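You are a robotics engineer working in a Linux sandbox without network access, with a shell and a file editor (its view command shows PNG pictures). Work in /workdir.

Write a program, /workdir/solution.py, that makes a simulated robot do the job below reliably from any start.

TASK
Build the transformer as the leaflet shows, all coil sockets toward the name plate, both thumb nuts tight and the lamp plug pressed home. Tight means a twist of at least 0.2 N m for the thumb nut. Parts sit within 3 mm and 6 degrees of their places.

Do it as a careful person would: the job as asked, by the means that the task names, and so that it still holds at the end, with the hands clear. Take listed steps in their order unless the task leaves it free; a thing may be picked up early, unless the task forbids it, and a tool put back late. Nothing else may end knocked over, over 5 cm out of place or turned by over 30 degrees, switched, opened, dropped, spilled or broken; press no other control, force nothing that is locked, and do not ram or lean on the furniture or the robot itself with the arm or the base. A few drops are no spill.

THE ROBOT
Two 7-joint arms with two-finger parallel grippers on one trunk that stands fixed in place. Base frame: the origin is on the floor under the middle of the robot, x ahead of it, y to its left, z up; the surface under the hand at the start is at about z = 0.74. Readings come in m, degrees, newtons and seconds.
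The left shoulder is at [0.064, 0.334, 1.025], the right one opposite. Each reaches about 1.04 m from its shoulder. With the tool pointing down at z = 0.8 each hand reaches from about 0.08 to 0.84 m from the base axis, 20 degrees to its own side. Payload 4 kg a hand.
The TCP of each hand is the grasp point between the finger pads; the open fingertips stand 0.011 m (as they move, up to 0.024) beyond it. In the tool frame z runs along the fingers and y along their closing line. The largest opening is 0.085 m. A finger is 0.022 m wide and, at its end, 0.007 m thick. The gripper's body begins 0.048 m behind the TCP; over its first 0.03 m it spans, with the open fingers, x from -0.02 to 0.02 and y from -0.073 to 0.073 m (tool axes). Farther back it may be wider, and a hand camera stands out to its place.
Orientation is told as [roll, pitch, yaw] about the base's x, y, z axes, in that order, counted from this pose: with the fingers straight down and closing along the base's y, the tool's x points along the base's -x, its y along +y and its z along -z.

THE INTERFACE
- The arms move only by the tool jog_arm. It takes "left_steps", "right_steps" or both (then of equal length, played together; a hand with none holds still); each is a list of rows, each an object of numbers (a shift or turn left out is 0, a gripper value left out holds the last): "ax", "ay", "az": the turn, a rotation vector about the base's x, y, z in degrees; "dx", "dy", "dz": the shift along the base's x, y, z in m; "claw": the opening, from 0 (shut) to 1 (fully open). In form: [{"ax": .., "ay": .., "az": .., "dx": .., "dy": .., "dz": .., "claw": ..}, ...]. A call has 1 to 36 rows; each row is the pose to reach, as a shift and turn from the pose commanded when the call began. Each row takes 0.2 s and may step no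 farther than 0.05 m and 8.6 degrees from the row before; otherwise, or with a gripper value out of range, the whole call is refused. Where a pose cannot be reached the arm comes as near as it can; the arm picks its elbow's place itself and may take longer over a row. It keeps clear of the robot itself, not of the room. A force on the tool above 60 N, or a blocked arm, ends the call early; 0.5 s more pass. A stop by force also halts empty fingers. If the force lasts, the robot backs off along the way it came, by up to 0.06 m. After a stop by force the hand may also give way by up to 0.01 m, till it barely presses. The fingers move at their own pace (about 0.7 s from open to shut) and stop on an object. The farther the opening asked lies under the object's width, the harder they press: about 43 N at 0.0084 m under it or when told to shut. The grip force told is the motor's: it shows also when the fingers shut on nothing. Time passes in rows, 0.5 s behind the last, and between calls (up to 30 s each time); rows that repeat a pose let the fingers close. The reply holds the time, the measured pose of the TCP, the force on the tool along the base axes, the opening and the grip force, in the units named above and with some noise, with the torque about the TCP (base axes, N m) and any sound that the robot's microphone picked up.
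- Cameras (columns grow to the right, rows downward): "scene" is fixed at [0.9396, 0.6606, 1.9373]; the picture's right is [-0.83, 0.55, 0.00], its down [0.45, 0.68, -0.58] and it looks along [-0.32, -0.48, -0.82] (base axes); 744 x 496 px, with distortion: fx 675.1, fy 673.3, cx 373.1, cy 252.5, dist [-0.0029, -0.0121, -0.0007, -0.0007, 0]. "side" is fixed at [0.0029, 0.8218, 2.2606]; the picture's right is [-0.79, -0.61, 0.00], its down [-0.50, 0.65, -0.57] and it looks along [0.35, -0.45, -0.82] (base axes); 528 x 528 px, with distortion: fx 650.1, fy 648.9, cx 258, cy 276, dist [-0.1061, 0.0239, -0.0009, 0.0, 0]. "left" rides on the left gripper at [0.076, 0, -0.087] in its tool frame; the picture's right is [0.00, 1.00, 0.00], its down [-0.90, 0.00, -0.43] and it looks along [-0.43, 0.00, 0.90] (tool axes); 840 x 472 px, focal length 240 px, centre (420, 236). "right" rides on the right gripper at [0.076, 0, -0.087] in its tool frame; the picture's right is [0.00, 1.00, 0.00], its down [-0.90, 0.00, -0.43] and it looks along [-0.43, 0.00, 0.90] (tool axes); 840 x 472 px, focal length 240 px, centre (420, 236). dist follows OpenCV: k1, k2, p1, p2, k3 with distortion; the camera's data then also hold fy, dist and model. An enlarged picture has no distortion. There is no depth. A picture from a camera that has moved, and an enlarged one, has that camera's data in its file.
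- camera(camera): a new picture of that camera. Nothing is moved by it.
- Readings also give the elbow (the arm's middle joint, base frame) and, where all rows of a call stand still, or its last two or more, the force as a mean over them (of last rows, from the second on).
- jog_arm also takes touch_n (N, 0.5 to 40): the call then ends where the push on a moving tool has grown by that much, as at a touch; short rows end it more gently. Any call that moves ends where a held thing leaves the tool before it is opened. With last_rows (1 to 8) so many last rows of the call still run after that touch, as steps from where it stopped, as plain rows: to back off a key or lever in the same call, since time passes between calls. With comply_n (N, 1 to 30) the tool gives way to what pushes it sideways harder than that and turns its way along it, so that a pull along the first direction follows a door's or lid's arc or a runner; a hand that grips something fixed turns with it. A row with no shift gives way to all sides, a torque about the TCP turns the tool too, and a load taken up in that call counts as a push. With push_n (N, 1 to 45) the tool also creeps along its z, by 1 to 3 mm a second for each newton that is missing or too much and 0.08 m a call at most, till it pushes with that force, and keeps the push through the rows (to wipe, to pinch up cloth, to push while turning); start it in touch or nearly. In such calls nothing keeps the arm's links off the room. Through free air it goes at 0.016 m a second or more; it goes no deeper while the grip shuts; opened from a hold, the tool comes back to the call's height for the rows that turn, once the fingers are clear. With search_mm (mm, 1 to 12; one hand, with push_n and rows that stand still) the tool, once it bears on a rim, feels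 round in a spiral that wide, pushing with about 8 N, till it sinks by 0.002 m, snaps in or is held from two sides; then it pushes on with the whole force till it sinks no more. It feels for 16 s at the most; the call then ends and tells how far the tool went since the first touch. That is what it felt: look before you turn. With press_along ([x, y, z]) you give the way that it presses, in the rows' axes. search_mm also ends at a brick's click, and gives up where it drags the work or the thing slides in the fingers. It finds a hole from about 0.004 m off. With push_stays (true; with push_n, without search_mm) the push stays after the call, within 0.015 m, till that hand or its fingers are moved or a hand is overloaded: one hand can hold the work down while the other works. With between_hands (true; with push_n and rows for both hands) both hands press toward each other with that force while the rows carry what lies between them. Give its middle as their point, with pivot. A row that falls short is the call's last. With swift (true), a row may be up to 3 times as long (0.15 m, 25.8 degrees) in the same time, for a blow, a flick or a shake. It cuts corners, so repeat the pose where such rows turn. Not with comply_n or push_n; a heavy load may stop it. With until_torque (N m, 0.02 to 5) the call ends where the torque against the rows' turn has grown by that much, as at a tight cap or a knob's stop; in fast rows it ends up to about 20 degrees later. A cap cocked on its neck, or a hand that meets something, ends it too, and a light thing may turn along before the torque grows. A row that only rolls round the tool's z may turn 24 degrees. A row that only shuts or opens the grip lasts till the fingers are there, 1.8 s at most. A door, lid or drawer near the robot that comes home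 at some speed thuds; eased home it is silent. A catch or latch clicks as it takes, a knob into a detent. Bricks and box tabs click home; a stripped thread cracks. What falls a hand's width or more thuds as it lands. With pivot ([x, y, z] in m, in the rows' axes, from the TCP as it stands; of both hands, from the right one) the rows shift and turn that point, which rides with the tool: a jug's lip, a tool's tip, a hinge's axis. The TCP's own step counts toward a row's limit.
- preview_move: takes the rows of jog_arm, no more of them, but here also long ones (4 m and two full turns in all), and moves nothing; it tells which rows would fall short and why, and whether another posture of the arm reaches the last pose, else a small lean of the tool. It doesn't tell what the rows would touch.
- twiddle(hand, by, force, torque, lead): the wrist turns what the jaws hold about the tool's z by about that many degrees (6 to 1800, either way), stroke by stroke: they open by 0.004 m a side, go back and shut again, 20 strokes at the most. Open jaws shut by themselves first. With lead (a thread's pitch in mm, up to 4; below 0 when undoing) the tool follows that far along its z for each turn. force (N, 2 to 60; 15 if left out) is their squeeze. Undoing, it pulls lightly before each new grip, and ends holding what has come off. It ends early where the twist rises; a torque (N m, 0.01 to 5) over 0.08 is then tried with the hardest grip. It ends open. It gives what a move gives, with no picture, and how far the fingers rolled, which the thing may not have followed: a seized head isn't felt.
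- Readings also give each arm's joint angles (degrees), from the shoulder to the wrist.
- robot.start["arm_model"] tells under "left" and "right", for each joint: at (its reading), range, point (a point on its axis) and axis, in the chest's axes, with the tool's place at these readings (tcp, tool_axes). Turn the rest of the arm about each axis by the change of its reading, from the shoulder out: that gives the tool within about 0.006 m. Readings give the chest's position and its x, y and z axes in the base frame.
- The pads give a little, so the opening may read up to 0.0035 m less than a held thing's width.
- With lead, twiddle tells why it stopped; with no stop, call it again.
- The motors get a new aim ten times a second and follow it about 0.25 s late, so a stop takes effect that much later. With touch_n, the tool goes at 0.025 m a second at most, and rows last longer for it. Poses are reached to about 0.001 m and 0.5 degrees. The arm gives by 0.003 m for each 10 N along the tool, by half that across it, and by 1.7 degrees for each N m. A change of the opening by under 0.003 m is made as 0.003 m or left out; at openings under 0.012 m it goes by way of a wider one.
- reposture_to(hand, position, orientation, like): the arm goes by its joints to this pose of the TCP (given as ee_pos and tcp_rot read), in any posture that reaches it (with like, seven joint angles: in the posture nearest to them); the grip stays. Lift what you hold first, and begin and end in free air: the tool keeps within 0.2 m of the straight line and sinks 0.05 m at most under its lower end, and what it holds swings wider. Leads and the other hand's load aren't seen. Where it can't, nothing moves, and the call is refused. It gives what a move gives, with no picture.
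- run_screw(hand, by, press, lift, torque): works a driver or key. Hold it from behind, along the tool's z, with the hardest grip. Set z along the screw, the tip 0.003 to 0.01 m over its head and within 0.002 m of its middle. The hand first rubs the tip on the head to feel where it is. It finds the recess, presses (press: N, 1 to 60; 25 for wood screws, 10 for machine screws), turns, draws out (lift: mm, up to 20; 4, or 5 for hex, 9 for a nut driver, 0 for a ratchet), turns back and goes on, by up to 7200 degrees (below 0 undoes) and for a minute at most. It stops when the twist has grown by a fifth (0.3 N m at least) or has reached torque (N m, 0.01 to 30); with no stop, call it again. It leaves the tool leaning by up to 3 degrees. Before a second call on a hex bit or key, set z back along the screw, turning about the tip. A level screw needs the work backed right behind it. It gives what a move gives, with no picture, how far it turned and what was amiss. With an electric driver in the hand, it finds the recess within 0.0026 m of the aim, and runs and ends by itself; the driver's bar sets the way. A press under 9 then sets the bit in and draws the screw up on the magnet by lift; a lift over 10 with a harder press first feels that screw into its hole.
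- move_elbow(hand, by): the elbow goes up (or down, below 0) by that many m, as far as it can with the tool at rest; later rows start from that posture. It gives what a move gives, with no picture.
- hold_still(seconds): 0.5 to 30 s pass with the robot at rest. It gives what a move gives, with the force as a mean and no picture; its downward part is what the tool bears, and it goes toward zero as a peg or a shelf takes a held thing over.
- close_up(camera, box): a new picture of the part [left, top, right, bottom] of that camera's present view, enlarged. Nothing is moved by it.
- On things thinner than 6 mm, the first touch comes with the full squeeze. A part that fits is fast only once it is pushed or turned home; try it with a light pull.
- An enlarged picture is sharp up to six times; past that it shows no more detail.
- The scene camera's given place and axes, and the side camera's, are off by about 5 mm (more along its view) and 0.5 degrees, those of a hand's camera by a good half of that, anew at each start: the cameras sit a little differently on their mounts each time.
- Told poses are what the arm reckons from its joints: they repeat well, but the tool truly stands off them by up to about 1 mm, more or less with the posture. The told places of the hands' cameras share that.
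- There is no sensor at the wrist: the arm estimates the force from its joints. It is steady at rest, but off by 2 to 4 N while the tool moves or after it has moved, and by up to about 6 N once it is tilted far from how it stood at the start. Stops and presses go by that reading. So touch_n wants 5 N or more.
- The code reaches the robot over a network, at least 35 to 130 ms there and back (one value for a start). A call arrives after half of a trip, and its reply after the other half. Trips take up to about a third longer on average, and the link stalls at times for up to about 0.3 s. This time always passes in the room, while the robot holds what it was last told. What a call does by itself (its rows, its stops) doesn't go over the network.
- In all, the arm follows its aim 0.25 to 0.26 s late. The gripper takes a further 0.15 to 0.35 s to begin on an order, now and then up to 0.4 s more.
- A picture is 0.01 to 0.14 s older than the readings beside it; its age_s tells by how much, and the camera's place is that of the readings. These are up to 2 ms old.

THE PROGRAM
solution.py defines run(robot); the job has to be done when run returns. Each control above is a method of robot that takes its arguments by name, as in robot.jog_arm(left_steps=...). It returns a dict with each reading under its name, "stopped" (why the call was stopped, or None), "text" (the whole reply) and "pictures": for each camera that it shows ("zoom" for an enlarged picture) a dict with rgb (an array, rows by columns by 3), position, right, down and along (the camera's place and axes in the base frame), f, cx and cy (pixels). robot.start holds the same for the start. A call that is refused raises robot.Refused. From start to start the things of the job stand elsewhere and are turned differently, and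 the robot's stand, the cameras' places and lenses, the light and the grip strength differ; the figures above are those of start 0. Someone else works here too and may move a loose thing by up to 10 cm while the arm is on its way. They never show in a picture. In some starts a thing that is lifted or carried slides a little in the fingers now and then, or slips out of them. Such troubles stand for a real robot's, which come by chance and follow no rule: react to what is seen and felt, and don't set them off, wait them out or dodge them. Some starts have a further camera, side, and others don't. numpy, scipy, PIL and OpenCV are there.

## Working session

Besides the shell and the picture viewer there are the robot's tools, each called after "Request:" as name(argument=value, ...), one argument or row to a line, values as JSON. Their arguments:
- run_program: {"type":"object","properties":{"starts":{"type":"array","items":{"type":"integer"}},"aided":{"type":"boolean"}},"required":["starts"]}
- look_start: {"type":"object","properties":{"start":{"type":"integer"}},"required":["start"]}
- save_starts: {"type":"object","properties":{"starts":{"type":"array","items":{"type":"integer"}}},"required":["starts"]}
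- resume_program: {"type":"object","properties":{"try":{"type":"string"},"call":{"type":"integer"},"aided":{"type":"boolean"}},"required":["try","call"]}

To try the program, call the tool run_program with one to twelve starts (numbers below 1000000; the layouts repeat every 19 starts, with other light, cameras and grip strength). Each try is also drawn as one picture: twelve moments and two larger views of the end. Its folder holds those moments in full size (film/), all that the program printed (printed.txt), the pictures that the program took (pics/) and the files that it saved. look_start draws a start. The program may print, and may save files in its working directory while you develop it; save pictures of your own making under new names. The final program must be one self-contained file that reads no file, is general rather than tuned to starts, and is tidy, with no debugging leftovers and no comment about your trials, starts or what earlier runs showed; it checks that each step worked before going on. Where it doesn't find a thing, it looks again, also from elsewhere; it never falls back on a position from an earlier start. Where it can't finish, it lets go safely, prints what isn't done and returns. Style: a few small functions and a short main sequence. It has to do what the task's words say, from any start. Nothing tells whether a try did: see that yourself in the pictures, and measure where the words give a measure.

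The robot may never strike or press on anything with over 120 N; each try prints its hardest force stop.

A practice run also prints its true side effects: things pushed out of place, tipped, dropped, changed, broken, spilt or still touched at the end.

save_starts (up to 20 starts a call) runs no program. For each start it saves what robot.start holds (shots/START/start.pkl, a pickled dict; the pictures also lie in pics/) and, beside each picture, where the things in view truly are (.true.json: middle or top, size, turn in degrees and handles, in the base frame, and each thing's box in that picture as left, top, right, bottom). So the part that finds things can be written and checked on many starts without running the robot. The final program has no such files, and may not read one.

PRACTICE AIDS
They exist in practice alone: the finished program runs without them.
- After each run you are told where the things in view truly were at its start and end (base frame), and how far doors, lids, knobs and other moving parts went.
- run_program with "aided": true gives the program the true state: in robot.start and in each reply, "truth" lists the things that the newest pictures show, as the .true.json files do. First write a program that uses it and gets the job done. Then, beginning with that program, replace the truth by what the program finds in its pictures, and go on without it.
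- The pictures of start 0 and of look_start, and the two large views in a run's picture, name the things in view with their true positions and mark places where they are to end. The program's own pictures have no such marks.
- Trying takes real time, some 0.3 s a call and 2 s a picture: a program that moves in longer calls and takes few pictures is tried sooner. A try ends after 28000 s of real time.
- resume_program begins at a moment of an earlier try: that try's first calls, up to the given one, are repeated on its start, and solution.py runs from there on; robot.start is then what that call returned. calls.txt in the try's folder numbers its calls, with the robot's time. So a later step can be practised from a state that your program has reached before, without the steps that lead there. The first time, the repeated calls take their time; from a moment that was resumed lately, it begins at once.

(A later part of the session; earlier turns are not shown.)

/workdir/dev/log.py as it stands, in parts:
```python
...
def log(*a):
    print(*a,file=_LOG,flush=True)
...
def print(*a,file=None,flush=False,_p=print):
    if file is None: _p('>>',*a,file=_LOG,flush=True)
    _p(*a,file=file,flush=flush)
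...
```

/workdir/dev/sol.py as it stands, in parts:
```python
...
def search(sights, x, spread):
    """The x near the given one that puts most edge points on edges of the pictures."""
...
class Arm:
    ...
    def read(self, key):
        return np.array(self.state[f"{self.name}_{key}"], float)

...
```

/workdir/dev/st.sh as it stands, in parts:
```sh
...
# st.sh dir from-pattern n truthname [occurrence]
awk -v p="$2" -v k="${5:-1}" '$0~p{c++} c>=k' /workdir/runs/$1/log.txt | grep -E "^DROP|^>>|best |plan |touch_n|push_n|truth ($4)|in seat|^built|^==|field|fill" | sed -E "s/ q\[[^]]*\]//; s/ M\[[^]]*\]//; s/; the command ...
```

Request:
run_program(
  starts=[58,80,81,82,83,84,85,86,87,88,89,90],
  aided=true,
)

```text
start 58: the program ran to its end; ended at 1859 s after 779 calls; force stops 0; side effects: none; picture: runs/029_start58/film.png
truly, at the start (base frame, m): horseshoe core middle [0.771, 0.247, 0.776], turned -102.0 degrees; red coil middle [0.734, -0.102, 0.764], turned 105.0 degrees; green coil middle [0.666, -0.332, 0.752], turned -83.0 degrees; yellow coil middle [0.555, -0.223, 0.752], turned -178.0 degrees; iron yoke middle [0.57, 0.213, 0.75], turned -70.0 degrees; clamp bar middle [0.419, 0.047, 0.745], turned 42.0 degrees; thumb nut middle [0.73, 0.414, 0.747], turned -146.0 degrees; thumb nut middle [0.771, 0.071, 0.747], turned -164.0 degrees; lamp plug middle [0.66, -0.101, 0.749], turned 27.0 degrees; lamp holder middle [0.69, -0.24, 0.75], turned -90.0 degrees
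truly, at the end (base frame, m): horseshoe core middle [0.635, 0.041, 0.788], turned 90.0 degrees; red coil middle [0.632, 0.076, 0.796], turned -90.0 degrees; green coil middle [0.632, 0.005, 0.784], turned -90.0 degrees; yellow coil middle [0.622, 0.006, 0.808], turned -90.0 degrees; iron yoke middle [0.636, 0.04, 0.834], turned 90.0 degrees; clamp bar middle [0.419, 0.047, 0.745], turned 42.0 degrees; thumb nut middle [0.73, 0.414, 0.747], turned -146.0 degrees; thumb nut middle [0.771, 0.071, 0.747], turned -164.0 degrees; lamp plug middle [0.66, -0.101, 0.749], turned 27.0 degrees; blue resistor middle [0.537, 0.657, 0.765], turned -90.0 degrees
red coil: dev drop
red coil: the right hand didn't get through: stopped in row 3 (right hand): the held thing left the tool; the commanded pose is now the measured one
red coil: the red coil isn't in the fingers
green coil: the green coil isn't in the fingers
green coil: dev drop
yellow coil: dev drop
yoke: dev drop
yoke: the yoke doesn't sit right

start 80: the program ran to its end; ended at 1299 s after 536 calls; force stops 0; side effects: none; picture: runs/029_start80/film.png
truly, at the start (base frame, m): horseshoe core middle [0.606, 0.326, 0.776], turned 36.0 degrees; red coil middle [0.631, 0.429, 0.764], turned 10.0 degrees; green coil middle [0.533, 0.215, 0.752], turned -1.0 degrees; yellow coil middle [0.487, -0.087, 0.752], turned -106.0 degrees; iron yoke middle [0.775, 0.228, 0.75], turned -9.0 degrees; clamp bar middle [0.761, -0.027, 0.745], turned 111.0 degrees; thumb nut middle [0.496, 0.312, 0.747], turned 50.0 degrees; thumb nut middle [0.468, -0.184, 0.747], turned -11.0 degrees; lamp plug middle [0.544, -0.307, 0.749], turned -110.0 degrees; lamp holder middle [0.69, -0.24, 0.75], turned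 -90.0 degrees
truly, at the end (base frame, m): horseshoe core middle [0.635, 0.04, 0.788], turned -90.0 degrees; red coil middle [0.632, 0.076, 0.796], turned -90.0 degrees; green coil middle [0.631, 0.005, 0.784], turned -90.0 degrees; yellow coil middle [0.622, 0.005, 0.808], turned -90.0 degrees; iron yoke middle [0.635, 0.04, 0.834], turned -90.0 degrees; clamp bar middle [0.761, -0.027, 0.745], turned 111.0 degrees; thumb nut middle [0.496, 0.312, 0.747], turned 50.0 degrees; thumb nut middle [0.468, -0.184, 0.747], turned -11.0 degrees; lamp plug middle [0.544, -0.307, 0.749], turned -110.0 degrees; blue resistor middle [0.537, 0.657, 0.765], turned -90.0 degrees
red coil: dev drop
green coil: dev drop
yellow coil: dev drop
yoke: dev drop
yoke: the right hand didn't get through: stopped in row 4 (right hand): the held thing left the tool; the commanded pose is now the measured one
yoke: the yoke isn't in the fingers

start 81: the program ran to its end; ended at 1432 s after 612 calls; force stops 0; side effects: none; picture: runs/029_start81/film.png
truly, at the start (base frame, m): horseshoe core middle [0.428, 0.032, 0.776], turned 42.0 degrees; red coil middle [0.702, 0.049, 0.764], turned -72.0 degrees; green coil middle [0.593, -0.174, 0.752], turned -119.0 degrees; yellow coil middle [0.539, -0.289, 0.752], turned 132.0 degrees; iron yoke middle [0.389, 0.234, 0.75], turned 98.0 degrees; clamp bar middle [0.414, -0.164, 0.745], turned -3.0 degrees; thumb nut middle [0.604, 0.277, 0.747], turned -105.0 degrees; thumb nut middle [0.432, -0.102, 0.747], turned 30.0 degrees; lamp plug middle [0.728, -0.159, 0.749], turned -152.0 degrees; lamp holder middle [0.64, -0.29, 0.75], turned -90.0 degrees
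truly, at the end (base frame, m): horseshoe core middle [0.585, -0.009, 0.788], turned -90.0 degrees; red coil middle [0.582, 0.026, 0.796], turned -90.0 degrees; green coil middle [0.582, -0.044, 0.784], turned -90.0 degrees; yellow coil middle [0.572, -0.044, 0.808], turned -90.0 degrees; iron yoke middle [0.586, -0.01, 0.834], turned 90.0 degrees; clamp bar middle [0.414, -0.164, 0.745], turned -3.0 degrees; thumb nut middle [0.604, 0.277, 0.747], turned -105.0 degrees; thumb nut middle [0.432, -0.102, 0.747], turned 30.0 degrees; lamp plug middle [0.74, -0.169, 0.749], turned -173.0 degrees; parts holder middle [0.58, 0.64, 0.75], turned -90.0 degrees
core: the core isn't seen in the fingers
red coil: dev drop
green coil: dev drop
yellow coil: dev drop
yoke: dev drop

start 82: the program ran to its end; ended at 1596 s after 744 calls; force stops 0; side effects: none; picture: runs/029_start82/film.png
truly, at the start (base frame, m): horseshoe core middle [0.671, 0.362, 0.776], turned -125.0 degrees; red coil middle [0.652, 0.184, 0.764], turned 30.0 degrees; green coil middle [0.728, -0.146, 0.752], turned -86.0 degrees; yellow coil middle [0.629, -0.447, 0.752], turned -63.0 degrees; iron yoke middle [0.463, 0.085, 0.75], turned -5.0 degrees; clamp bar middle [0.435, -0.009, 0.745], turned 21.0 degrees; thumb nut middle [0.503, 0.148, 0.747], turned 154.0 degrees; thumb nut middle [0.67, -0.251, 0.747], turned 106.0 degrees; lamp plug middle [0.508, -0.165, 0.749], turned -180.0 degrees; blue resistor middle [0.537, 0.557, 0.765], turned -90.0 degrees; white link plug middle [0.599, 0.557, 0.765], turned -90.0 degrees; black transistor middle [0.661, 0.559, 0.765], turned -90.0 degrees; parts holder middle [0.63, 0.59, 0.75], turned -90.0 degrees
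truly, at the end (base frame, m): horseshoe core middle [0.635, -0.06, 0.788], turned 90.0 degrees; red coil middle [0.632, -0.025, 0.796], turned -90.0 degrees; green coil middle [0.632, -0.094, 0.784], turned -90.0 degrees; yellow coil middle [0.621, -0.095, 0.808], turned -90.0 degrees; iron yoke middle [0.635, -0.06, 0.834], turned -90.0 degrees; clamp bar middle [0.435, -0.009, 0.745], turned 21.0 degrees; thumb nut middle [0.503, 0.148, 0.747], turned 154.0 degrees; thumb nut middle [0.67, -0.251, 0.747], turned 106.0 degrees; lamp plug middle [0.508, -0.165, 0.749], turned -180.0 degrees; blue resistor middle [0.537, 0.557, 0.765], turned -90.0 degrees; white link plug middle [0.599, 0.557, 0.765], turned -90.0 degrees
red coil: dev drop
green coil: dev drop
green coil: the green coil isn't in the fingers
yellow coil: the yellow coil isn't in the fingers
yellow coil: dev drop
yoke: dev drop

start 83: the program ran to its end; ended at 2438 s after 920 calls; force stops 0; side effects: tf yellow is still touched; picture: runs/029_start83/film.png
truly, at the start (base frame, m): horseshoe core middle [0.661, 0.301, 0.776], turned -121.0 degrees; red coil middle [0.522, 0.236, 0.764], turned -96.0 degrees; green coil middle [0.701, 0.053, 0.752], turned 51.0 degrees; yellow coil middle [0.791, -0.3, 0.752], turned -170.0 degrees; iron yoke middle [0.743, 0.245, 0.75], turned 83.0 degrees; clamp bar middle [0.375, 0.007, 0.745], turned -175.0 degrees; thumb nut middle [0.54, 0.313, 0.747], turned 117.0 degrees; thumb nut middle [0.543, -0.137, 0.747], turned -29.0 degrees; lamp plug middle [0.552, -0.305, 0.749], turned 170.0 degrees; lamp holder middle [0.64, -0.24, 0.75], turned -90.0 degrees
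truly, at the end (base frame, m): horseshoe core middle [0.585, 0.04, 0.788], turned 90.0 degrees; red coil middle [0.582, 0.075, 0.796], turned -90.0 degrees; green coil middle [0.582, 0.004, 0.784], turned -91.0 degrees; yellow coil middle [0.186, 0.187, 0.752], turned 13.0 degrees; iron yoke middle [0.743, 0.245, 0.75], turned 83.0 degrees; clamp bar middle [0.375, 0.007, 0.745], turned -175.0 degrees; thumb nut middle [0.54, 0.313, 0.747], turned 117.0 degrees; thumb nut middle [0.543, -0.137, 0.747], turned -29.0 degrees; lamp plug middle [0.552, -0.305, 0.749], turned 170.0 degrees; blue resistor middle [0.487, 0.657, 0.765], turned -90.0 degrees; white link plug middle [0.549, 0.657, 0.765], turned -90.0 degrees
core: the core isn't in the fingers
red coil: the red coil isn't where it was
red coil: dev drop
green coil: dev drop
yellow coil: dev drop
yellow coil: the yellow coil isn't seen
yellow coil: the yellow coil isn't seen
yellow coil: the yellow coil isn't seen
yellow coil: the yellow coil isn't seen
yellow coil: the yellow coil isn't seen
yellow coil: the yellow coil isn't seen
yellow coil: the yellow coil isn't seen
yellow coil: the yellow coil isn't seen
yellow coil: the yellow coil isn't seen
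the yellow coil can't be built in; not done

start 84: the program ran to its end; ended at 1599 s after 658 calls; force stops 0; side effects: none; picture: runs/029_start84/film.png
truly, at the start (base frame, m): horseshoe core middle [0.731, 0.135, 0.776], turned 96.0 degrees; red coil middle [0.614, 0.331, 0.764], turned 4.0 degrees; green coil middle [0.761, -0.242, 0.752], turned 61.0 degrees; yellow coil middle [0.643, -0.336, 0.752], turned -105.0 degrees; iron yoke middle [0.546, 0.23, 0.75], turned -52.0 degrees; clamp bar middle [0.445, 0.098, 0.745], turned -19.0 degrees; thumb nut middle [0.805, 0.117, 0.747], turned -115.0 degrees; thumb nut middle [0.756, -0.028, 0.747], turned 165.0 degrees; lamp plug middle [0.563, -0.125, 0.749], turned -35.0 degrees; lamp holder middle [0.69, -0.24, 0.75], turned -90.0 degrees
truly, at the end (base frame, m): horseshoe core middle [0.635, 0.04, 0.788], turned 90.0 degrees; red coil middle [0.633, 0.075, 0.796], turned -90.0 degrees; green coil middle [0.632, 0.005, 0.784], turned -89.0 degrees; yellow coil middle [0.621, 0.005, 0.808], turned -90.0 degrees; iron yoke middle [0.635, 0.039, 0.834], turned 90.0 degrees; clamp bar middle [0.424, 0.066, 0.745], turned -46.0 degrees; thumb nut middle [0.805, 0.117, 0.747], turned -115.0 degrees; thumb nut middle [0.756, -0.028, 0.747], turned 165.0 degrees; lamp plug middle [0.537, -0.175, 0.749], turned 75.0 degrees; blue resistor middle [0.537, 0.657, 0.765], turned -90.0 degrees
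red coil: dev drop
red coil: the red coil isn't where it was
green coil: dev drop
green coil: the left hand didn't get through: it fell short
yellow coil: dev drop
yoke: dev drop

start 85: the program ran to its end; ended at 1448 s after 599 calls; force stops 0; side effects: tf yellow was dropped, not set down; tf green was dropped, not set down; tf red was dropped, not set down; picture: runs/029_start85/film.png
truly, at the start (base frame, m): horseshoe core middle [0.665, 0.311, 0.776], turned -147.0 degrees; red coil middle [0.489, 0.075, 0.764], turned -103.0 degrees; green coil middle [0.569, -0.201, 0.752], turned -4.0 degrees; yellow coil middle [0.629, -0.409, 0.752], turned 38.0 degrees; iron yoke middle [0.57, 0.256, 0.75], turned -122.0 degrees; clamp bar middle [0.427, -0.136, 0.745], turned -179.0 degrees; thumb nut middle [0.367, 0.165, 0.747], turned -87.0 degrees; thumb nut middle [0.712, -0.401, 0.747], turned 40.0 degrees; lamp plug middle [0.446, -0.227, 0.749], turned -81.0 degrees; lamp holder middle [0.69, -0.29, 0.75], turned -90.0 degrees
truly, at the end (base frame, m): horseshoe core middle [0.635, -0.01, 0.788], turned -90.0 degrees; red coil middle [0.631, 0.025, 0.796], turned -90.0 degrees; green coil middle [0.632, -0.044, 0.784], turned -90.0 degrees; yellow coil middle [0.621, -0.046, 0.808], turned -90.0 degrees; iron yoke middle [0.635, -0.011, 0.834], turned 90.0 degrees; clamp bar middle [0.427, -0.136, 0.745], turned -179.0 degrees; thumb nut middle [0.367, 0.165, 0.747], turned -87.0 degrees; thumb nut middle [0.712, -0.401, 0.747], turned 40.0 degrees; lamp plug middle [0.446, -0.227, 0.749], turned -81.0 degrees; blue resistor middle [0.537, 0.607, 0.765], turned -90.0 degrees; white link plug middle [0.599, 0.607, 0.765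], turned -90.0 degrees
core: the core isn't seen in the fingers
red coil: dev drop
green coil: dev drop
green coil: the green coil isn't in the fingers
green coil: the right hand didn't get through: stopped in row 7 (right hand): the held thing left the tool; the commanded pose is now the measured one
yellow coil: dev drop
yoke: dev drop

start 86: the program ran to its end; ended at 1045 s after 435 calls; force stops 0; side effects: none; picture: runs/029_start86/film.png
truly, at the start (base frame, m): horseshoe core middle [0.73, 0.314, 0.776], turned -16.0 degrees; red coil middle [0.46, 0.319, 0.764], turned 30.0 degrees; green coil middle [0.44, -0.309, 0.752], turned 156.0 degrees; yellow coil middle [0.748, -0.095, 0.752], turned 161.0 degrees; iron yoke middle [0.65, 0.134, 0.75], turned 149.0 degrees; clamp bar middle [0.414, -0.092, 0.745], turned -32.0 degrees; thumb nut middle [0.447, 0.148, 0.747], turned -23.0 degrees; thumb nut middle [0.623, -0.137, 0.747], turned 129.0 degrees; lamp plug middle [0.689, -0.204, 0.749], turned 122.0 degrees; lamp holder middle [0.64, -0.29, 0.75], turned -90.0 degrees
truly, at the end (base frame, m): horseshoe core middle [0.585, -0.01, 0.788], turned -90.0 degrees; red coil middle [0.581, 0.025, 0.796], turned -90.0 degrees; green coil middle [0.582, -0.045, 0.784], turned -90.0 degrees; yellow coil middle [0.571, -0.045, 0.808], turned -90.0 degrees; iron yoke middle [0.585, -0.01, 0.834], turned -90.0 degrees; clamp bar middle [0.385, -0.048, 0.745], turned -32.0 degrees; thumb nut middle [0.364, 0.195, 0.747], turned -14.0 degrees; thumb nut middle [0.623, -0.137, 0.747], turned 129.0 degrees; lamp plug middle [0.689, -0.204, 0.749], turned 122.0 degrees; blue resistor middle [0.487, 0.607, 0.765], turned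 -90.0 degrees; white link plug middle [0.549, 0.607, 0.765], turned -90.0 degrees; black transistor middle [0.611, 0.609, 0.765], turned -90.0 degrees; parts holder middle [0.58, 0.64, 0.75], turned -90.0 degrees
red coil: dev drop
green coil: dev drop
yellow coil: dev drop
yoke: dev drop

start 87: the program ran to its end; ended at 1959 s after 803 calls; force stops 0; side effects: tf green was dropped, not set down; tf red was dropped, not set down; tf yoke was dropped, not set down; tf yellow was dropped, not set down; picture: runs/029_start87/film.png
truly, at the start (base frame, m): horseshoe core middle [0.722, 0.389, 0.776], turned -81.0 degrees; red coil middle [0.664, 0.124, 0.764], turned -164.0 degrees; green coil middle [0.418, -0.245, 0.752], turned 156.0 degrees; yellow coil middle [0.546, -0.166, 0.752], turned 151.0 degrees; iron yoke middle [0.542, 0.292, 0.75], turned -76.0 degrees; clamp bar middle [0.355, -0.025, 0.745], turned 169.0 degrees; thumb nut middle [0.508, 0.177, 0.747], turned -35.0 degrees; thumb nut middle [0.704, -0.247, 0.747], turned -162.0 degrees; lamp plug middle [0.695, -0.034, 0.749], turned 132.0 degrees; lamp holder middle [0.64, -0.24, 0.75], turned -90.0 degrees
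truly, at the end (base frame, m): horseshoe core middle [0.585, 0.04, 0.788], turned -90.0 degrees; red coil middle [0.581, 0.075, 0.796], turned -90.0 degrees; green coil middle [0.582, 0.004, 0.784], turned -90.0 degrees; yellow coil middle [0.571, 0.004, 0.808], turned -90.0 degrees; iron yoke middle [0.586, 0.04, 0.834], turned 90.0 degrees; clamp bar middle [0.345, -0.055, 0.745], turned 154.0 degrees; thumb nut middle [0.508, 0.177, 0.747], turned -35.0 degrees; thumb nut middle [0.704, -0.247, 0.747], turned -162.0 degrees; lamp plug middle [0.695, -0.034, 0.749], turned 132.0 degrees; blue resistor middle [0.487, 0.657, 0.765], turned -90.0 degrees; white link plug middle [0.549, 0.657, 0.765], turned -90.0 degrees
red coil: dev drop
red coil: the red coil isn't in the fingers
red coil: the left hand didn't get through: stopped in row 8 (left hand): the held thing left the tool; the commanded pose is now the measured one
red coil: the red coil isn't where it was
red coil: the fingers met something on the way to the red coil
green coil: dev drop
yellow coil: dev drop
yoke: dev drop

start 88: the program ran to its end; ended at 1186 s after 513 calls; force stops 0; side effects: none; picture: runs/029_start88/film.png
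truly, at the start (base frame, m): horseshoe core middle [0.707, 0.256, 0.776], turned -76.0 degrees; red coil middle [0.754, 0.109, 0.764], turned 175.0 degrees; green coil middle [0.775, -0.086, 0.752], turned 141.0 degrees; yellow coil middle [0.871, -0.236, 0.752], turned 175.0 degrees; iron yoke middle [0.707, 0.432, 0.75], turned 167.0 degrees; clamp bar middle [0.436, 0.062, 0.745], turned -127.0 degrees; thumb nut middle [0.76, 0.177, 0.747], turned 10.0 degrees; thumb nut middle [0.595, -0.159, 0.747], turned -96.0 degrees; lamp plug middle [0.551, 0.018, 0.749], turned -154.0 degrees
truly, at the end (base frame, m): horseshoe core middle [0.635, 0.04, 0.788], turned -90.0 degrees; red coil middle [0.631, 0.076, 0.796], turned -89.0 degrees; green coil middle [0.632, 0.005, 0.784], turned -90.0 degrees; yellow coil middle [0.622, 0.005, 0.808], turned -90.0 degrees; iron yoke middle [0.635, 0.04, 0.834], turned -90.0 degrees; clamp bar middle [0.436, 0.062, 0.745], turned -127.0 degrees; thumb nut middle [0.76, 0.177, 0.747], turned 10.0 degrees; thumb nut middle [0.584, -0.161, 0.747], turned -91.0 degrees; lamp plug middle [0.551, 0.018, 0.749], turned -154.0 degrees
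red coil: the red coil isn't where it was
red coil: dev drop
red coil: the right hand didn't get through: stopped in row 1 (right hand): the held thing left the tool; the commanded pose is now the measured one
green coil: dev drop
yellow coil: dev drop
yoke: dev drop

start 89: the program ran to its end; ended at 765 s after 321 calls; force stops 0; side effects: none; picture: runs/029_start89/film.png
truly, at the start (base frame, m): horseshoe core middle [0.468, 0.226, 0.776], turned -73.0 degrees; red coil middle [0.703, 0.385, 0.764], turned 29.0 degrees; green coil middle [0.594, -0.18, 0.752], turned 59.0 degrees; yellow coil middle [0.692, -0.168, 0.752], turned -10.0 degrees; iron yoke middle [0.773, 0.23, 0.75], turned -43.0 degrees; clamp bar middle [0.409, -0.124, 0.745], turned 50.0 degrees; thumb nut middle [0.627, 0.23, 0.747], turned -105.0 degrees; thumb nut middle [0.703, -0.292, 0.747], turned -9.0 degrees; lamp plug middle [0.507, -0.296, 0.749], turned 178.0 degrees; lamp holder middle [0.64, -0.29, 0.75], turned -90.0 degrees
truly, at the end (base frame, m): horseshoe core middle [0.585, -0.009, 0.788], turned -90.0 degrees; red coil middle [0.581, 0.025, 0.796], turned -90.0 degrees; green coil middle [0.581, -0.045, 0.784], turned -90.0 degrees; yellow coil middle [0.571, -0.045, 0.808], turned -89.0 degrees; iron yoke middle [0.586, -0.009, 0.834], turned -90.0 degrees; clamp bar middle [0.409, -0.124, 0.745], turned 50.0 degrees; thumb nut middle [0.627, 0.23, 0.747], turned -105.0 degrees; thumb nut middle [0.703, -0.292, 0.747], turned -9.0 degrees; lamp plug middle [0.507, -0.296, 0.749], turned 178.0 degrees; blue resistor middle [0.487, 0.607, 0.765], turned -90.0 degrees; white link plug middle [0.549, 0.607, 0.765], turned -90.0 degrees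; black transistor middle [0.611, 0.609, 0.765], turned -90.0 degrees; parts holder middle [0.58, 0.64, 0.75], turned -90.0 degrees
red coil: dev drop
green coil: dev drop
yellow coil: dev drop
yoke: dev drop

start 90: the program ran to its end; ended at 1108 s after 484 calls; force stops 0; side effects: none; picture: runs/029_start90/film.png
truly, at the start (base frame, m): horseshoe core middle [0.752, 0.191, 0.776], turned 116.0 degrees; red coil middle [0.546, 0.374, 0.764], turned 42.0 degrees; green coil middle [0.461, -0.22, 0.752], turned -1.0 degrees; yellow coil middle [0.748, -0.054, 0.752], turned -7.0 degrees; iron yoke middle [0.425, 0.129, 0.75], turned -175.0 degrees; clamp bar middle [0.512, 0.073, 0.745], turned -89.0 degrees; thumb nut middle [0.553, 0.258, 0.747], turned 62.0 degrees; thumb nut middle [0.85, -0.228, 0.747], turned -74.0 degrees; lamp plug middle [0.402, -0.001, 0.749], turned -113.0 degrees; lamp holder middle [0.69, -0.24, 0.75], turned -90.0 degrees
truly, at the end (base frame, m): horseshoe core middle [0.635, 0.04, 0.788], turned 90.0 degrees; red coil middle [0.632, 0.076, 0.796], turned -90.0 degrees; green coil middle [0.632, 0.005, 0.784], turned -90.0 degrees; yellow coil middle [0.621, 0.004, 0.808], turned -86.0 degrees; iron yoke middle [0.635, 0.04, 0.834], turned -90.0 degrees; clamp bar middle [0.512, 0.073, 0.745], turned -89.0 degrees; thumb nut middle [0.553, 0.258, 0.747], turned 62.0 degrees; thumb nut middle [0.85, -0.228, 0.747], turned -74.0 degrees; lamp plug middle [0.402, -0.001, 0.749], turned -113.0 degrees; blue resistor middle [0.537, 0.657, 0.765], turned -90.0 degrees
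red coil: dev drop
green coil: dev drop
yellow coil: dev drop
yoke: dev drop
```

```bash
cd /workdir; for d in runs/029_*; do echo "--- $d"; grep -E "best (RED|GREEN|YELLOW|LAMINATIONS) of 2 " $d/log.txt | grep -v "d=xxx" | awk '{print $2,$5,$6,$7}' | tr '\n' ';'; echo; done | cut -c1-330
```

```text
--- runs/029_start58
RED #0 q=0.91 e=144/73;GREEN #0 q=0.83 e=133/83;YELLOW #0 q=0.96 e=198/177;LAMINATIONS #0 q=0.83 e=70/16;
--- runs/029_start80
RED #0 q=0.88 e=137/69;GREEN #0 q=0.86 e=138/88;YELLOW #0 q=0.91 e=192/171;LAMINATIONS #1 q=0.80 e=68/12;LAMINATIONS #0 q=0.86 e=63/10;
--- runs/029_start81
RED #0 q=0.86 e=129/58;GREEN #0 q=0.92 e=137/88;YELLOW #0 q=0.97 e=196/174;LAMINATIONS #1 q=0.75 e=61/13;LAMINATIONS #0 q=0.84 e=62/12;
--- runs/029_start82
RED #0 q=0.87 e=129/60;GREEN #0 q=0.89 e=135/85;YELLOW #0 q=0.94 e=196/174;LAMINATIONS #1 q=0.80 e=66/16;LAMINATIONS #0 q=0.89 e=69/16;
--- runs/029_start83
RED #0 q=0.86 e=137/77;GREEN #0 q=0.84 e=135/87;
--- runs/029_start84
RED #0 q=0.93 e=138/73;GREEN #1 q=0.77 e=134/85;GREEN #1 q=0.82 e=116/90;GREEN #0 q=0.90 e=135/87;YELLOW #0 q=0.93 e=200/179;LAMINATIONS #0 q=0.82 e=67/19;
--- runs/029_start85
RED #0 q=0.80 e=128/60;GREEN #0 q=0.87 e=138/87;YELLOW #0 q=0.94 e=202/180;LAMINATIONS #0 q=0.82 e=59/11;
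--- runs/029_start86
RED #0 q=0.88 e=140/73;GREEN #0 q=0.88 e=135/86;YELLOW #0 q=0.93 e=206/185;LAMINATIONS #0 q=0.87 e=64/13;
--- runs/029_start87
RED #1 q=0.76 e=134/57;RED #1 q=0.73 e=121/51;RED #0 q=0.86 e=130/61;GREEN #0 q=0.82 e=128/78;YELLOW #0 q=0.95 e=197/175;LAMINATIONS #1 q=0.82 e=62/11;LAMINATIONS #0 q=0.84 e=61/10;
--- runs/029_start88
RED #0 q=0.90 e=135/64;GREEN #0 q=0.88 e=137/88;YELLOW #0 q=0.96 e=193/172;LAMINATIONS #0 q=0.81 e=74/24;
--- runs/029_start89
RED #0 q=0.89 e=132/63;GREEN #0 q=0.86 e=133/82;LAMINATIONS #0 q=0.83 e=65/14;
--- runs/029_start90
RED #0 q=0.90 e=137/67;GREEN #0 q=0.89 e=134/86;YELLOW #0 q=0.95 e=193/171;LAMINATIONS #1 q=0.81 e=62/13;LAMINATIONS #0 q=0.80 e=73/23;
```

```bash
cd /workdir; grep -nE "DROP yellow" runs/029_start83/log.txt; n=$(grep -nE "DROP yellow" runs/029_start83/log.txt | cut -d: -f1); tail -n +$n runs/029_start83/log.txt | grep -E "truth yellow|^>>|fill|field|found|in seat" | cut -c1-200 | head -40
```

```text
543:DROP yellow coil at [-14. -35. 132.]
       truth yellow coil (167, 184, 752) 25.0 (48, 76, 24) {'tilt': 0, 'foot_top_z': [0.74, 0.764]}
>> yellow coil: dev drop
       truth yellow coil (168, 184, 752) 25.0 (48, 76, 24) {'tilt': 0, 'foot_top_z': [0.74, 0.764]}
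       truth yellow coil (168, 185, 752) 25.0 (48, 76, 24) {'tilt': 0, 'foot_top_z': [0.74, 0.764]}
       truth yellow coil (169, 185, 752) 25.0 (48, 76, 24) {'tilt': 0, 'foot_top_z': [0.74, 0.764]}
   found {'left nu': [539, 314, 747], 'right n': [544, -137, 747], 'yoke': [743, 246, 750], 'clamp b': [374, 9, 745], 'lamp pl': [552, -306, 748]}
   in seat None
       truth yellow coil (170, 185, 752) 25.0 (48, 76, 24) {'tilt': 0, 'foot_top_z': [0.74, 0.764]}
   field386 yellow views 4 max 0.75 11.2s
   fill YELLOW n=14 [562.9 104.1 868.9] [135.66  89.66 -46.49] 1.4s
   fill YELLOW n=20 [560.3 109.1 920.1] [ -1.69 -89.71   1.69] 0.9s
       truth yellow coil (171, 185, 752) 25.0 (48, 76, 24) {'tilt': 0, 'foot_top_z': [0.74, 0.764]}
   fill YELLOW n=15 [641.9  61.6 894.2] [-93.46  89.15 -26.41] 0.9s
       truth yellow coil (172, 185, 752) 25.0 (48, 76, 24) {'tilt': 0, 'foot_top_z': [0.74, 0.764]}
>> yellow coil: the yellow coil isn't seen
       truth yellow coil (173, 185, 752) 25.0 (48, 76, 24) {'tilt': 0, 'foot_top_z': [0.74, 0.764]}
   found {'left nu': [539, 315, 747], 'right n': [544, -138, 747], 'yoke': [744, 246, 750], 'clamp b': [372, 7, 745], 'lamp pl': [552, -309, 748]}
   in seat None
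       truth yellow coil (173, 185, 752) 26.0 (48, 76, 24) {'tilt': 0, 'foot_top_z': [0.74, 0.764]}
       truth yellow coil (173, 186, 752) 26.0 (48, 76, 24) {'tilt': 0, 'foot_top_z': [0.74, 0.764]}
   field446 yellow views 4 max 0.75 7.8s
   fill YELLOW n=23 [561.4 130.2 890.2] [  22.29   89.85 -151.48] 1.6s
       truth yellow coil (174, 186, 752) 26.0 (48, 76, 24) {'tilt': 0, 'foot_top_z': [0.74, 0.764]}
   fill YELLOW n=19 [662.2  81.5 886.4] [   9.78   89.88 -132.73] 1.3s
   fill YELLOW n=14 [510.8  81.3 910. ] [  5.64  89.88 147.72] 0.8s
       truth yellow coil (175, 186, 752) 26.0 (48, 76, 24) {'tilt': 0, 'foot_top_z': [0.74, 0.764]}
>> yellow coil: the yellow coil isn't seen
       truth yellow coil (175, 187, 752) 27.0 (48, 76, 24) {'tilt': 0, 'foot_top_z': [0.74, 0.764]}
       truth yellow coil (176, 186, 752) 27.0 (48, 76, 24) {'tilt': 0, 'foot_top_z': [0.74, 0.764]}
   found {'left nu': [540, 314, 747], 'right n': [544, -137, 747], 'yoke': [743, 246, 750], 'clamp b': [374, 11, 745], 'lamp pl': [552, -303, 748]}
       truth yellow coil (176, 187, 752) 27.0 (48, 76, 24) {'tilt': 0, 'foot_top_z': [0.74, 0.764]}
   in seat None
       truth yellow coil (177, 187, 752) 27.0 (48, 76, 24) {'tilt': 0, 'foot_top_z': [0.74, 0.764]}
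   field512 yellow views 4 max 0.50 5.9s
   fill YELLOW n=11 [562.5 126.8 902.9] [ -6.    89.71 178.58] 0.6s
       truth yellow coil (177, 188, 752) 27.0 (48, 76, 24) {'tilt': 0, 'foot_top_z': [0.74, 0.764]}
   fill YELLOW n=21 [657.9  85.5 882. ] [   8.07   89.99 -128.68] 0.7s
       truth yellow coil (178, 188, 752) 27.0 (48, 76, 24) {'tilt': 0, 'foot_top_z': [0.74, 0.764]}
   fill YELLOW n=17 [610.1 -30.8 923.1] [-2.24 89.53 63.74] 0.7s
>> yellow coil: the yellow coil isn't seen
```

```bash
cd /workdir; sed -n 536,548p runs/029_start83/log.txt | sed -E 's/ q\[[^]]*\]//; s/ M\[[^]]*\]//' | cut -c1-220; for s in 81 85; do echo "== $s"; n=$(grep -n "isn't seen in the fingers" runs/029_start$s/log.txt | head -1 | cut -d: -f1); sed -n "$((n-22)),$((n+1))p" runs/029_start$s/log.txt | grep -vE "truth (red|green|yellow|iron|clamp|thumb|lamp|blue|white|black|parts)" | sed -E 's/ q\[[^]]*\]//; s/ M\[[^]]*\]//' | cut -c1-200; done
```

```text
     best YELLOW of 7 #0 q=0.87 e=143/73 [-726.2  447.9  739.5] [ 0.13  0.09 90.17] d=[0.43 0.12 0.33] 0.7s
       truth yellow coil (791, -300, 787) -170.0 (48, 76, 24) {'tilt': 0, 'foot_top_z': [0.775, 0.799]}
  #348 t853.6 r jog_6  -> [ 790.4 -299.5  792.3] [   0.    10.1 -170. ] F[-0.5 -1.  -1.5] g76.0/50.7 L0.18 
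       truth yellow coil (670, -132, 795) -126.0 (48, 76, 24) {'tilt': 0, 'foot_top_z': [0.783, 0.807]}
  #349 t856.8 r jog_12  -> [ 669.2 -131.8  800.3] [   0.2   10.  -126.1] F[ 0.8 -0.2 -1.9] g76.0/50.8 L0.23 
       truth yellow coil (654, -109, 874) -120.0 (48, 76, 24) {'tilt': 0, 'foot_top_z': [0.862, 0.886]}
  #350 t858.8 r jog_7  -> [ 653.  -109.8  879.6] [   0.3   10.2 -119.9] F[ 0.5  0.1 -2.2] g76.0/50.8 L0.23 
DROP yellow coil at [-14. -35. 132.]
       truth green coil (582, 4, 784) -91.0 (48, 55, 24) {'tilt': 0, 'foot_top_z': [0.772, 0.796]}
       truth yellow coil (167, 184, 752) 25.0 (48, 76, 24) {'tilt': 0, 'foot_top_z': [0.74, 0.764]}
  #351 t862.2 r jog_14  -> [570.1   4.9 871.6] [  0.2   9.8 -90.2] F[0.3 0.9 0.8] g85.3/0.1 L0.27 
  #352 t863.5 r jog_4  -> [570.2   4.9 871.8] [  0.2   9.8 -90.2] F[0.3 0.7 0.7] g85.3/0.0 L0.27 
>> yellow coil: dev drop
== 81
  #40 t93.2 r jog_15  -> [585.4 -10.  833.9] [  0.2   0.3 -90.1] F[-1.2 -0.5 -5.1] g20.1/41.7 L0.30 
  #41 look right f=344
     best CORE of 1 #0 q=0.79 e=82/-999 [  8.7 585.3 801.1] [ -0.38  -0.1  -90.13] d=[-0.   -0.   -0.02] 0.1s
     best CORE of 7 #0 q=0.79 e=82/49 [  8.7 585.3 801. ] [ -0.41  -0.11 -90.14] d=[-0.   -0.   -0.07] 0.8s
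     best CORE of 7 #0 q=0.79 e=83/66 [  8.7 585.3 801. ] [ -0.4   -0.11 -90.13] d=[ 0.    0.   -0.06] 1.3s
     fit BASE q=0.51 x=[ 0.03  0.22 -0.1  -0.01  0.01 -0.01] n=416 0.4s
       truth horseshoe core (585, -9, 807) 90.0 (90, 20, 72) {'tilt': 0, 'foot_top_z': [0.771, 0.843]}
  #42 t96.5 r jog_7  -> [585.   -9.2 809.5] [ -0.2  -0.  -89.6] F[-0.7 -0.1 -4.7] g20.1/41.6 L0.30 
       truth horseshoe core (585, -9, 788) 90.0 (90, 20, 72) {'tilt': 0, 'foot_top_z': [0.752, 0.824]}
  #43 t99.4 r jog_12 {'touch_n': 18} -> [585.2  -9.1 790.7] [  0.1  -0.1 -90.1] F[-2.7 -3.8 10.4] g20.1/42.0 L0.30 
       truth horseshoe core (584, -9, 788) 90.0 (90, 20, 72) {'tilt': 1, 'foot_top_z': [0.752, 0.824]}
  #44 t116.2 r jog_3 {'push_n': 15, 'press_along': [0, 0, -1], 'search_mm': 4} -> [583.1  -8.4 790.4] [  4.   -0.8 -90.2] F[ 4.4 -8.1  4.2] g20.1/41.6 L0.31 the right tool went since the first touch: 
       truth horseshoe core (577, -7, 812) 91.0 (90, 20, 72) {'tilt': 14, 'foot_top_z': [0.768, 0.857]}
  #45 t117.9 r jog_6  -> [579.1  -2.5 817.9] [  3.7  -0.6 -90.6] F[ 2.3 -1.3 -5.2] g20.4/41.6 L0.31 
       truth horseshoe core (580, -12, 819) 91.0 (90, 20, 72) {'tilt': 14, 'foot_top_z': [0.774, 0.863]}
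  #46 t119.1 r jog_3  -> [581.2  -7.4 824.4] [  3.7  -0.5 -90.5] F[ 0.2 -1.3 -6.7] g20.4/41.9 L0.30 
       truth horseshoe core (584, -14, 829) 91.0 (90, 20, 72) {'tilt': 13, 'foot_top_z': [0.784, 0.874]}
  #47 t120.8 r jog_6  -> [585.5  -9.2 835.2] [  0.3   0.3 -89.8] F[-0.5 -0.3 -5. ] g20.4/42.1 L0.30 
  #48 look right f=345
     best CORE of 1 #0 q=0.30 e=14/-999 [ 11.9 586.  802.4] [ -0.07   0.8  -90.15] d=[ 0.01 -0.02 -0.01] 0.1s
     best CORE of 7 #1 q=0.33 e=25/11 [ 11.9 585.8 794.4] [ -0.03   0.42 -90.36] d=[-0.04  0.01 -8.05] 0.9s
     best CORE of 7 #0 q=0.33 e=22/14 [ 11.6 586.  797.1] [  1.36   0.44 -90.7 ] d=[-1.21  0.17 -5.33] 1.7s
>> core: the core isn't seen in the fingers
       truth horseshoe core (413, 25, 799) 91.0 (90, 20, 72) {'tilt': 13, 'foot_top_z': [0.754, 0.843]}
== 85
  #47 look left f=367
     best CORE of 1 #0 q=0.46 e=34/-999 [  -6.6 -635.7  801.2] [  0.01   0.21 -90.03] d=[ 0.09 -0.03 -0.  ] 0.2s
     best CORE of 7 #0 q=0.64 e=79/37 [  -6.6 -635.7  795.5] [  0.15   0.2  -90.12] d=[ 0.01 -0.03 -5.7 ] 1.0s
     best CORE of 7 #0 q=0.65 e=87/50 [  -6.4 -635.6  795.8] [  0.49   0.16 -89.91] d=[-0.02  0.11 -5.36] 2.1s
     fit BASE q=0.50 x=[-0.31 -0.17  0.27  0.01  0.03  0.01] n=373 0.5s
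       truth horseshoe core (635, -12, 814) 90.0 (90, 20, 72) {'tilt': 0, 'foot_top_z': [0.778, 0.85]}
  #48 t113.5 l jog_6  -> [634.8  -9.3 815.3] [-0.2  0.1 89.8] F[-1.1 -0.9 -5.8] g20.0/43.2 L0.34 
       truth horseshoe core (636, -5, 797) 90.0 (90, 20, 72) {'tilt': 12, 'foot_top_z': [0.752, 0.842]}
  #49 t116.0 l jog_12 {'touch_n': 18} -> [635.5  -7.2 798.2] [-0.  -0.2 90.1] F[-1.5  2.4 -5.1] g20.0/43.0 L0.34 stopped in row 10 (left hand): the force on the tool changed by as much as was asked; t
       truth horseshoe core (635, -5, 797) 90.0 (90, 20, 72) {'tilt': 12, 'foot_top_z': [0.752, 0.842]}
  #50 t133.2 l jog_3 {'push_n': 15, 'press_along': [0, 0, -1], 'search_mm': 4} -> [635.1  -7.2 798. ] [ 0.1 -0.3 90.5] F[-2.7  0.7  4.9] g20.0/43.0 L0.34 the left tool went since the first touch: [-0.
       truth horseshoe core (636, -5, 824) 91.0 (90, 20, 72) {'tilt': 13, 'foot_top_z': [0.779, 0.869]}
  #51 t134.9 l jog_6  -> [636.7  -7.9 825.4] [ 0.1 -0.1 90.9] F[-1.5 -1.  -6.2] g20.0/42.5 L0.34 
       truth horseshoe core (634, -5, 828) 90.0 (90, 20, 72) {'tilt': 13, 'foot_top_z': [0.783, 0.873]}
  #52 t136.1 l jog_3  -> [634.7  -7.2 829.8] [ 0.1 -0.1 90.4] F[-0.7 -0.1 -6.5] g20.0/42.4 L0.34 
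       truth horseshoe core (635, -6, 837) 90.0 (90, 20, 72) {'tilt': 12, 'foot_top_z': [0.793, 0.882]}
  #53 t137.9 l jog_6  -> [635.6  -9.  838.8] [-0.1 -0.6 90. ] F[-0.1  0.1 -6.2] g20.0/43.0 L0.34 
       truth horseshoe core (635, -6, 838) 90.0 (90, 20, 72) {'tilt': 12, 'foot_top_z': [0.793, 0.882]}
  #54 look left f=386
     best CORE of 1 #0 q=0.30 e=19/-999 [  -9.  -635.4  801.1] [ -0.08   0.81 -89.74] d=[ 0.02 -0.14  0.03] 0.1s
     best CORE of 7 #0 q=0.39 e=41/32 [  -9.  -635.6  804.9] [ -0.12   0.5  -89.92] d=[-0.   -0.11  3.84] 1.0s
     best CORE of 7 #5 q=0.39 e=56/49 [ -12.5 -635.4  779. ] [ -7.61   0.22 -90.04] d=[  1.17   0.26 -22.41] 1.2s
>> core: the core isn't seen in the fingers
       truth horseshoe core (386, -5, 809) 90.0 (90, 20, 72) {'tilt': 13, 'foot_top_z': [0.764, 0.854]}
```

```bash
cd /workdir; cat > dev/srch.py <<'EOF'
import glob,re,sys
for d in sorted(glob.glob('/workdir/runs/02[2-9]_*')):
    try: L=open(d+'/log.txt').read().split('\n')
    except FileNotFoundError: continue
    name=None; ins=0
    for i,l in enumerate(L):
        if l.startswith('== '): name=l[3:]
        if 'search_mm' in l:
            prev=[k for k in L[:i] if k.startswith('  #')][-1]; nxt=[k for k in L[i+1:] if k.startswith('  #')][0]
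            z=lambda s: float(re.search(r'-> \[\s*(\S+)\s+(\S+)\s+(\S+?)\s*\]',s).group(3))
            g=lambda s: float(re.search(r' g([\d.]+)/',s).group(1))
            print(d[-11:],name,f"sank {z(prev)-z(l):.1f}",'released' if g(nxt)>g(l)+2 else 'RETRY')
EOF
python3 dev/srch.py | head -70; grep -c "'touch_n': 18" runs/02[2-9]_*/log.txt | awk -F: '{s+=$2} END{print s,"inserts"}'
```

```text
022_start34 clamp bar sank 1.0 released
022_start40 left nut sank 5.3 released
022_start40 lamp plug sank 6.3 released
022_start46 right nut sank 6.3 released
022_start46 lamp plug sank 9.7 released
022_start47 lamp plug sank 6.1 released
022_start49 left nut sank 5.9 released
022_start51 lamp plug sank 5.2 released
022_start54 red coil sank 0.7 RETRY
022_start54 clamp bar sank 1.2 released
022_start54 lamp plug sank 6.7 released
023_start58 core sank 9.9 RETRY
023_start58 core sank 20.2 released
023_start60 yellow coil sank 0.1 RETRY
023_start60 yellow coil sank 0.0 RETRY
023_start65 yellow coil sank 24.6 released
025_start59 left nut sank 5.7 released
025_start63 red coil sank 13.4 RETRY
027_start49 right nut sank 5.8 released
027_start50 clamp bar sank 1.8 released
027_start56 clamp bar sank 1.4 released
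027_start58 core sank 19.7 released
027_start58 clamp bar sank 22.3 released
027_start58 left nut sank 6.1 RETRY
027_start58 left nut sank 6.1 RETRY
027_start58 left nut sank 6.0 RETRY
028_start58 core sank 9.5 RETRY
028_start58 core sank 19.1 released
028_start58 green coil sank 50.0 released
028_start58 clamp bar sank 22.2 released
028_start58 left nut sank 6.0 released
028_start58 right nut sank 6.2 released
028_start58 lamp plug sank 0.3 RETRY
028_start58 lamp plug sank 10.1 released
028_start85 left nut sank 6.4 released
029_start58 core sank 19.9 released
029_start81 core sank 0.3 RETRY
029_start85 core sank 0.2 RETRY
506 inserts
```

```bash
cd /workdir; for d in 028_start58 029_start58; do echo == $d; grep -E "fit (PADS|BASE\b)" runs/$d/log.txt | head -8 | cut -c1-200; grep -B4 -A0 "search_mm" runs/$d/log.txt | grep -vE "best|truth (blue|white|black|parts)" | sed -E 's/ q\[[^]]*\]//; s/ M\[[^]]*\]//; s/stopped in.*//; s/\{.tilt.*//; s/ L0.*//' | cut -c1-190 | head -40; done
```

```text
== 028_start58
     fit PADS+PADS q=0.68 x=[-0.19 -1.09 -6.87 -0.09  0.18 -0.06  0.    0.    0.    0.    0.    0.  ] n=508 0.1s
     fit BASE q=0.47 x=[-5.78 -8.44 -1.8   0.    0.04 -0.13] n=1368 0.2s
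     fit BASE q=0.44 x=[-6.4  -4.08 -1.41  0.03  0.03 -0.1 ] n=1435 0.2s
     fit PADS+BASE+PADS+BASE q=0.44 x=[-0.11  0.   -0.02 -0.02  0.03 -0.08 -0.01  0.21  0.1  -0.16  0.1  -0.03] n=3309 0.6s
     fit PADS+PADS q=0.71 x=[ 0.56 -0.16  0.18 -0.12  0.1   0.09  0.    0.    0.    0.    0.    0.  ] n=508 0.2s
     fit BASE q=0.48 x=[ 0.58  2.41  0.03  0.02  0.02 -0.14] n=1432 0.2s
     fit BASE q=0.49 x=[ 0.14  2.58  0.07  0.04  0.04 -0.07] n=1428 0.2s
     fit PADS+BASE+PADS+BASE q=0.52 x=[-0.01 -0.   -0.   -0.01 -0.   -0.03 -0.04  0.02 -0.02  0.02  0.06 -0.02] n=3368 0.5s
  #139 t330.0 l jog_6  -> [635.   34.2 813.5] [ 0.   0.4 89.7] F[ 0.3 -0.8 -4.9] g20.0/37.9
       truth horseshoe core (637, 37, 808) 90.0 (90, 20, 72) 
  #140 t331.7 l jog_12 {'touch_n': 18} -> [635.5  33.8 808.6] [ 0.3 -0.1 90.2] F[ 0.2 -0.1 -3.2] g20.0/37.8
       truth horseshoe core (635, 42, 797) 90.0 (90, 20, 72) 
  #141 t338.1 l jog_3 {'push_n': 15, 'press_along': [0, 0, -1], 'search_mm': 4} -> [632.7  36.4 799.1] [ 0.8  7.  89.9] F[ 0.4 -0.7 -2.2] g20.0/38.0
--
  #145 t344.7 l jog_6  -> [634.9  33.1 813.7] [ 0.9 -5.7 90.3] F[-0.2 -0.1 -4.1] g20.0/38.4
       truth horseshoe core (636, 39, 807) 90.0 (90, 20, 72) 
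  #146 t346.5 l jog_12 {'touch_n': 18} -> [634.6  32.9 807.5] [ 1.  -5.9 90.4] F[-0.8  0.6 -2.7] g20.0/38.4
       truth horseshoe core (635, 40, 788) 89.0 (90, 20, 72) 
  #147 t350.1 l jog_3 {'push_n': 15, 'press_along': [0, 0, -1], 'search_mm': 4} -> [632.8  34.2 788.4] [ 0.4 -5.8 89.4] F[ 0.  -1.1 -2. ] g20.0/37.9
--
       truth green coil (633, 4, 834) -90.0 (48, 55, 24) 
  #312 t753.4 l jog_20 {'touch_n': 18} -> [630.7   4.7 844.8] [ 0.6 -0.3 90. ] F[-1.3 -0.5  0.5] g54.9/37.1
       truth red coil (631, 75, 796) -91.0 (48, 55, 48) 
       truth green coil (632, 4, 784) -90.0 (48, 55, 24) 
  #313 t759.2 l jog_3 {'push_n': 15, 'press_along': [0, 0, -1], 'search_mm': 4} -> [629.8   4.7 794.8] [ 0.3 -0.3 90.1] F[-0.2  0.3  0.6] g54.9/37.6
--
  #640 t1547.4 l jog_7  -> [635.1  36.9 896.6] [ 0.4  0.9 90. ] F[ 0.8 -0.8  1. ] g22.0/37.2
       truth clamp bar (638, 39, 871) -90.0 (190, 22, 10) 
  #641 t1549.3 l jog_13 {'touch_n': 18} -> [635.3  37.  890.4] [-0.   0.8 90.1] F[-0.3 -0.2  2.2] g22.0/37.5
       truth clamp bar (636, 41, 849) -90.0 (190, 22, 10) 
  #642 t1554.5 l jog_3 {'push_n': 15, 'press_along': [0, 0, -1], 'search_mm': 4} -> [633.6  39.4 868.2] [-0.5  2.2 90. ] F[-0.3 -1.1  1.5] g22.0/37.4
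--
  #671 t1621.1 l jog_6  -> [639.4 119.7 898.5] [  0.1  -1.6 150. ] F[ 0.  -1.   1.7] g25.2/34.6
       truth thumb nut (639, 121, 873) 162.0 (26, 26, 14) 
  #672 t1623.4 l jog_9 {'touch_n': 18} -> [640.6 118.8 891.6] [  0.2  -0.9 150. ] F[-3.5 -0.1 15.4] g25.2/34.8
       truth thumb nut (635, 122, 867) 162.0 (26, 26, 14) 
  #673 t1631.1 l jog_3 {'push_n': 15, 'press_along': [0, 0, -1], 'search_mm': 4} -> [636.  120.2 885.6] [  0.2   0.1 149.7] F[-0.4 -1.9  2.7] g25.2/34.8
--
  #702 t1869.4 l jog_7  -> [637.2 -43.  893. ] [  0.   -0.7 150.1] F[ 0.6 -0.7  2.9] g25.2/33.2
       truth thumb nut (637, -41, 873) 133.0 (26, 26, 14) 
  #703 t1871.8 l jog_9 {'touch_n': 18} -> [637.3 -42.6 889.4] [  0.5  -0.8 149.6] F[-2.1  0.2 14.5] g25.2/33.4
       truth thumb nut (635, -42, 867) 133.0 (26, 26, 14) 
  #704 t1876.1 l jog_3 {'push_n': 15, 'press_along': [0, 0, -1], 'search_mm': 4} -> [634.8 -43.  883.2] [ -0.2  -0.  149.6] F[ 0.9 -1.1  1.9] g25.2/32.6
--
       truth lamp plug (601, 5, 846) 90.0 (38, 18, 51) 
  #855 t2429.1 l jog_10 {'touch_n': 18} -> [584.3   5.3 859.7] [  0.1  44.9 179.8] F[-0.8  1.   0.7] g38.0/35.8
       truth yellow coil (621, 6, 808) -94.0 (48, 76, 24) 
       truth lamp plug (603, 6, 845) 90.0 (38, 18, 51) 
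== 029_start58
     fit PADS+PADS q=0.68 x=[-0.18 -1.09 -6.88 -0.09  0.18 -0.06  0.    0.    0.    0.    0.    0.  ] n=508 0.4s
     fit BASE q=0.47 x=[-4.09 -8.07 -1.73  0.01  0.04 -0.14] n=1375 0.8s
     fit BASE q=0.44 x=[-4.65 -3.87 -1.5   0.03  0.03 -0.11] n=1434 0.9s
     fit PADS+BASE+PADS+BASE q=0.44 x=[-0.09  0.01 -0.02 -0.01  0.01 -0.07 -0.02  0.11  0.15 -0.01  0.1  -0.03] n=3318 2.5s
     fit PADS+PADS q=0.71 x=[ 0.55 -0.17  0.18 -0.14  0.08  0.07  0.    0.    0.    0.    0.    0.  ] n=508 0.2s
     fit BASE q=0.49 x=[ 0.38  3.72 -0.21  0.03  0.03 -0.12] n=1429 0.3s
     fit BASE q=0.48 x=[ 0.23  3.83  0.33  0.04  0.04 -0.07] n=1428 0.3s
     fit PADS+BASE+PADS+BASE q=0.51 x=[-0.    0.    0.   -0.01 -0.    0.   -0.04  0.01 -0.03  0.03  0.07 -0.03] n=3365 1.7s
  #47 t112.5 l jog_7  -> [635.   36.1 810.3] [-0.1  0.2 90.1] F[ 0.5 -1.  -4. ] g20.0/37.2
       truth horseshoe core (638, 37, 808) 90.0 (90, 20, 72) 
  #48 t114.5 l jog_12 {'touch_n': 18} -> [636.1  35.1 802.9] [-0.1  0.2 90.1] F[-0.9  0.7 -3.2] g20.0/36.9
       truth horseshoe core (636, 40, 788) 90.0 (90, 20, 72) 
  #49 t121.6 l jog_3 {'push_n': 15, 'press_along': [0, 0, -1], 'search_mm': 4} -> [633.6  37.5 783. ] [ 0.4 -0.9 90.1] F[ 0.5 -0.2 -3.7] g20.0/37.0
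```

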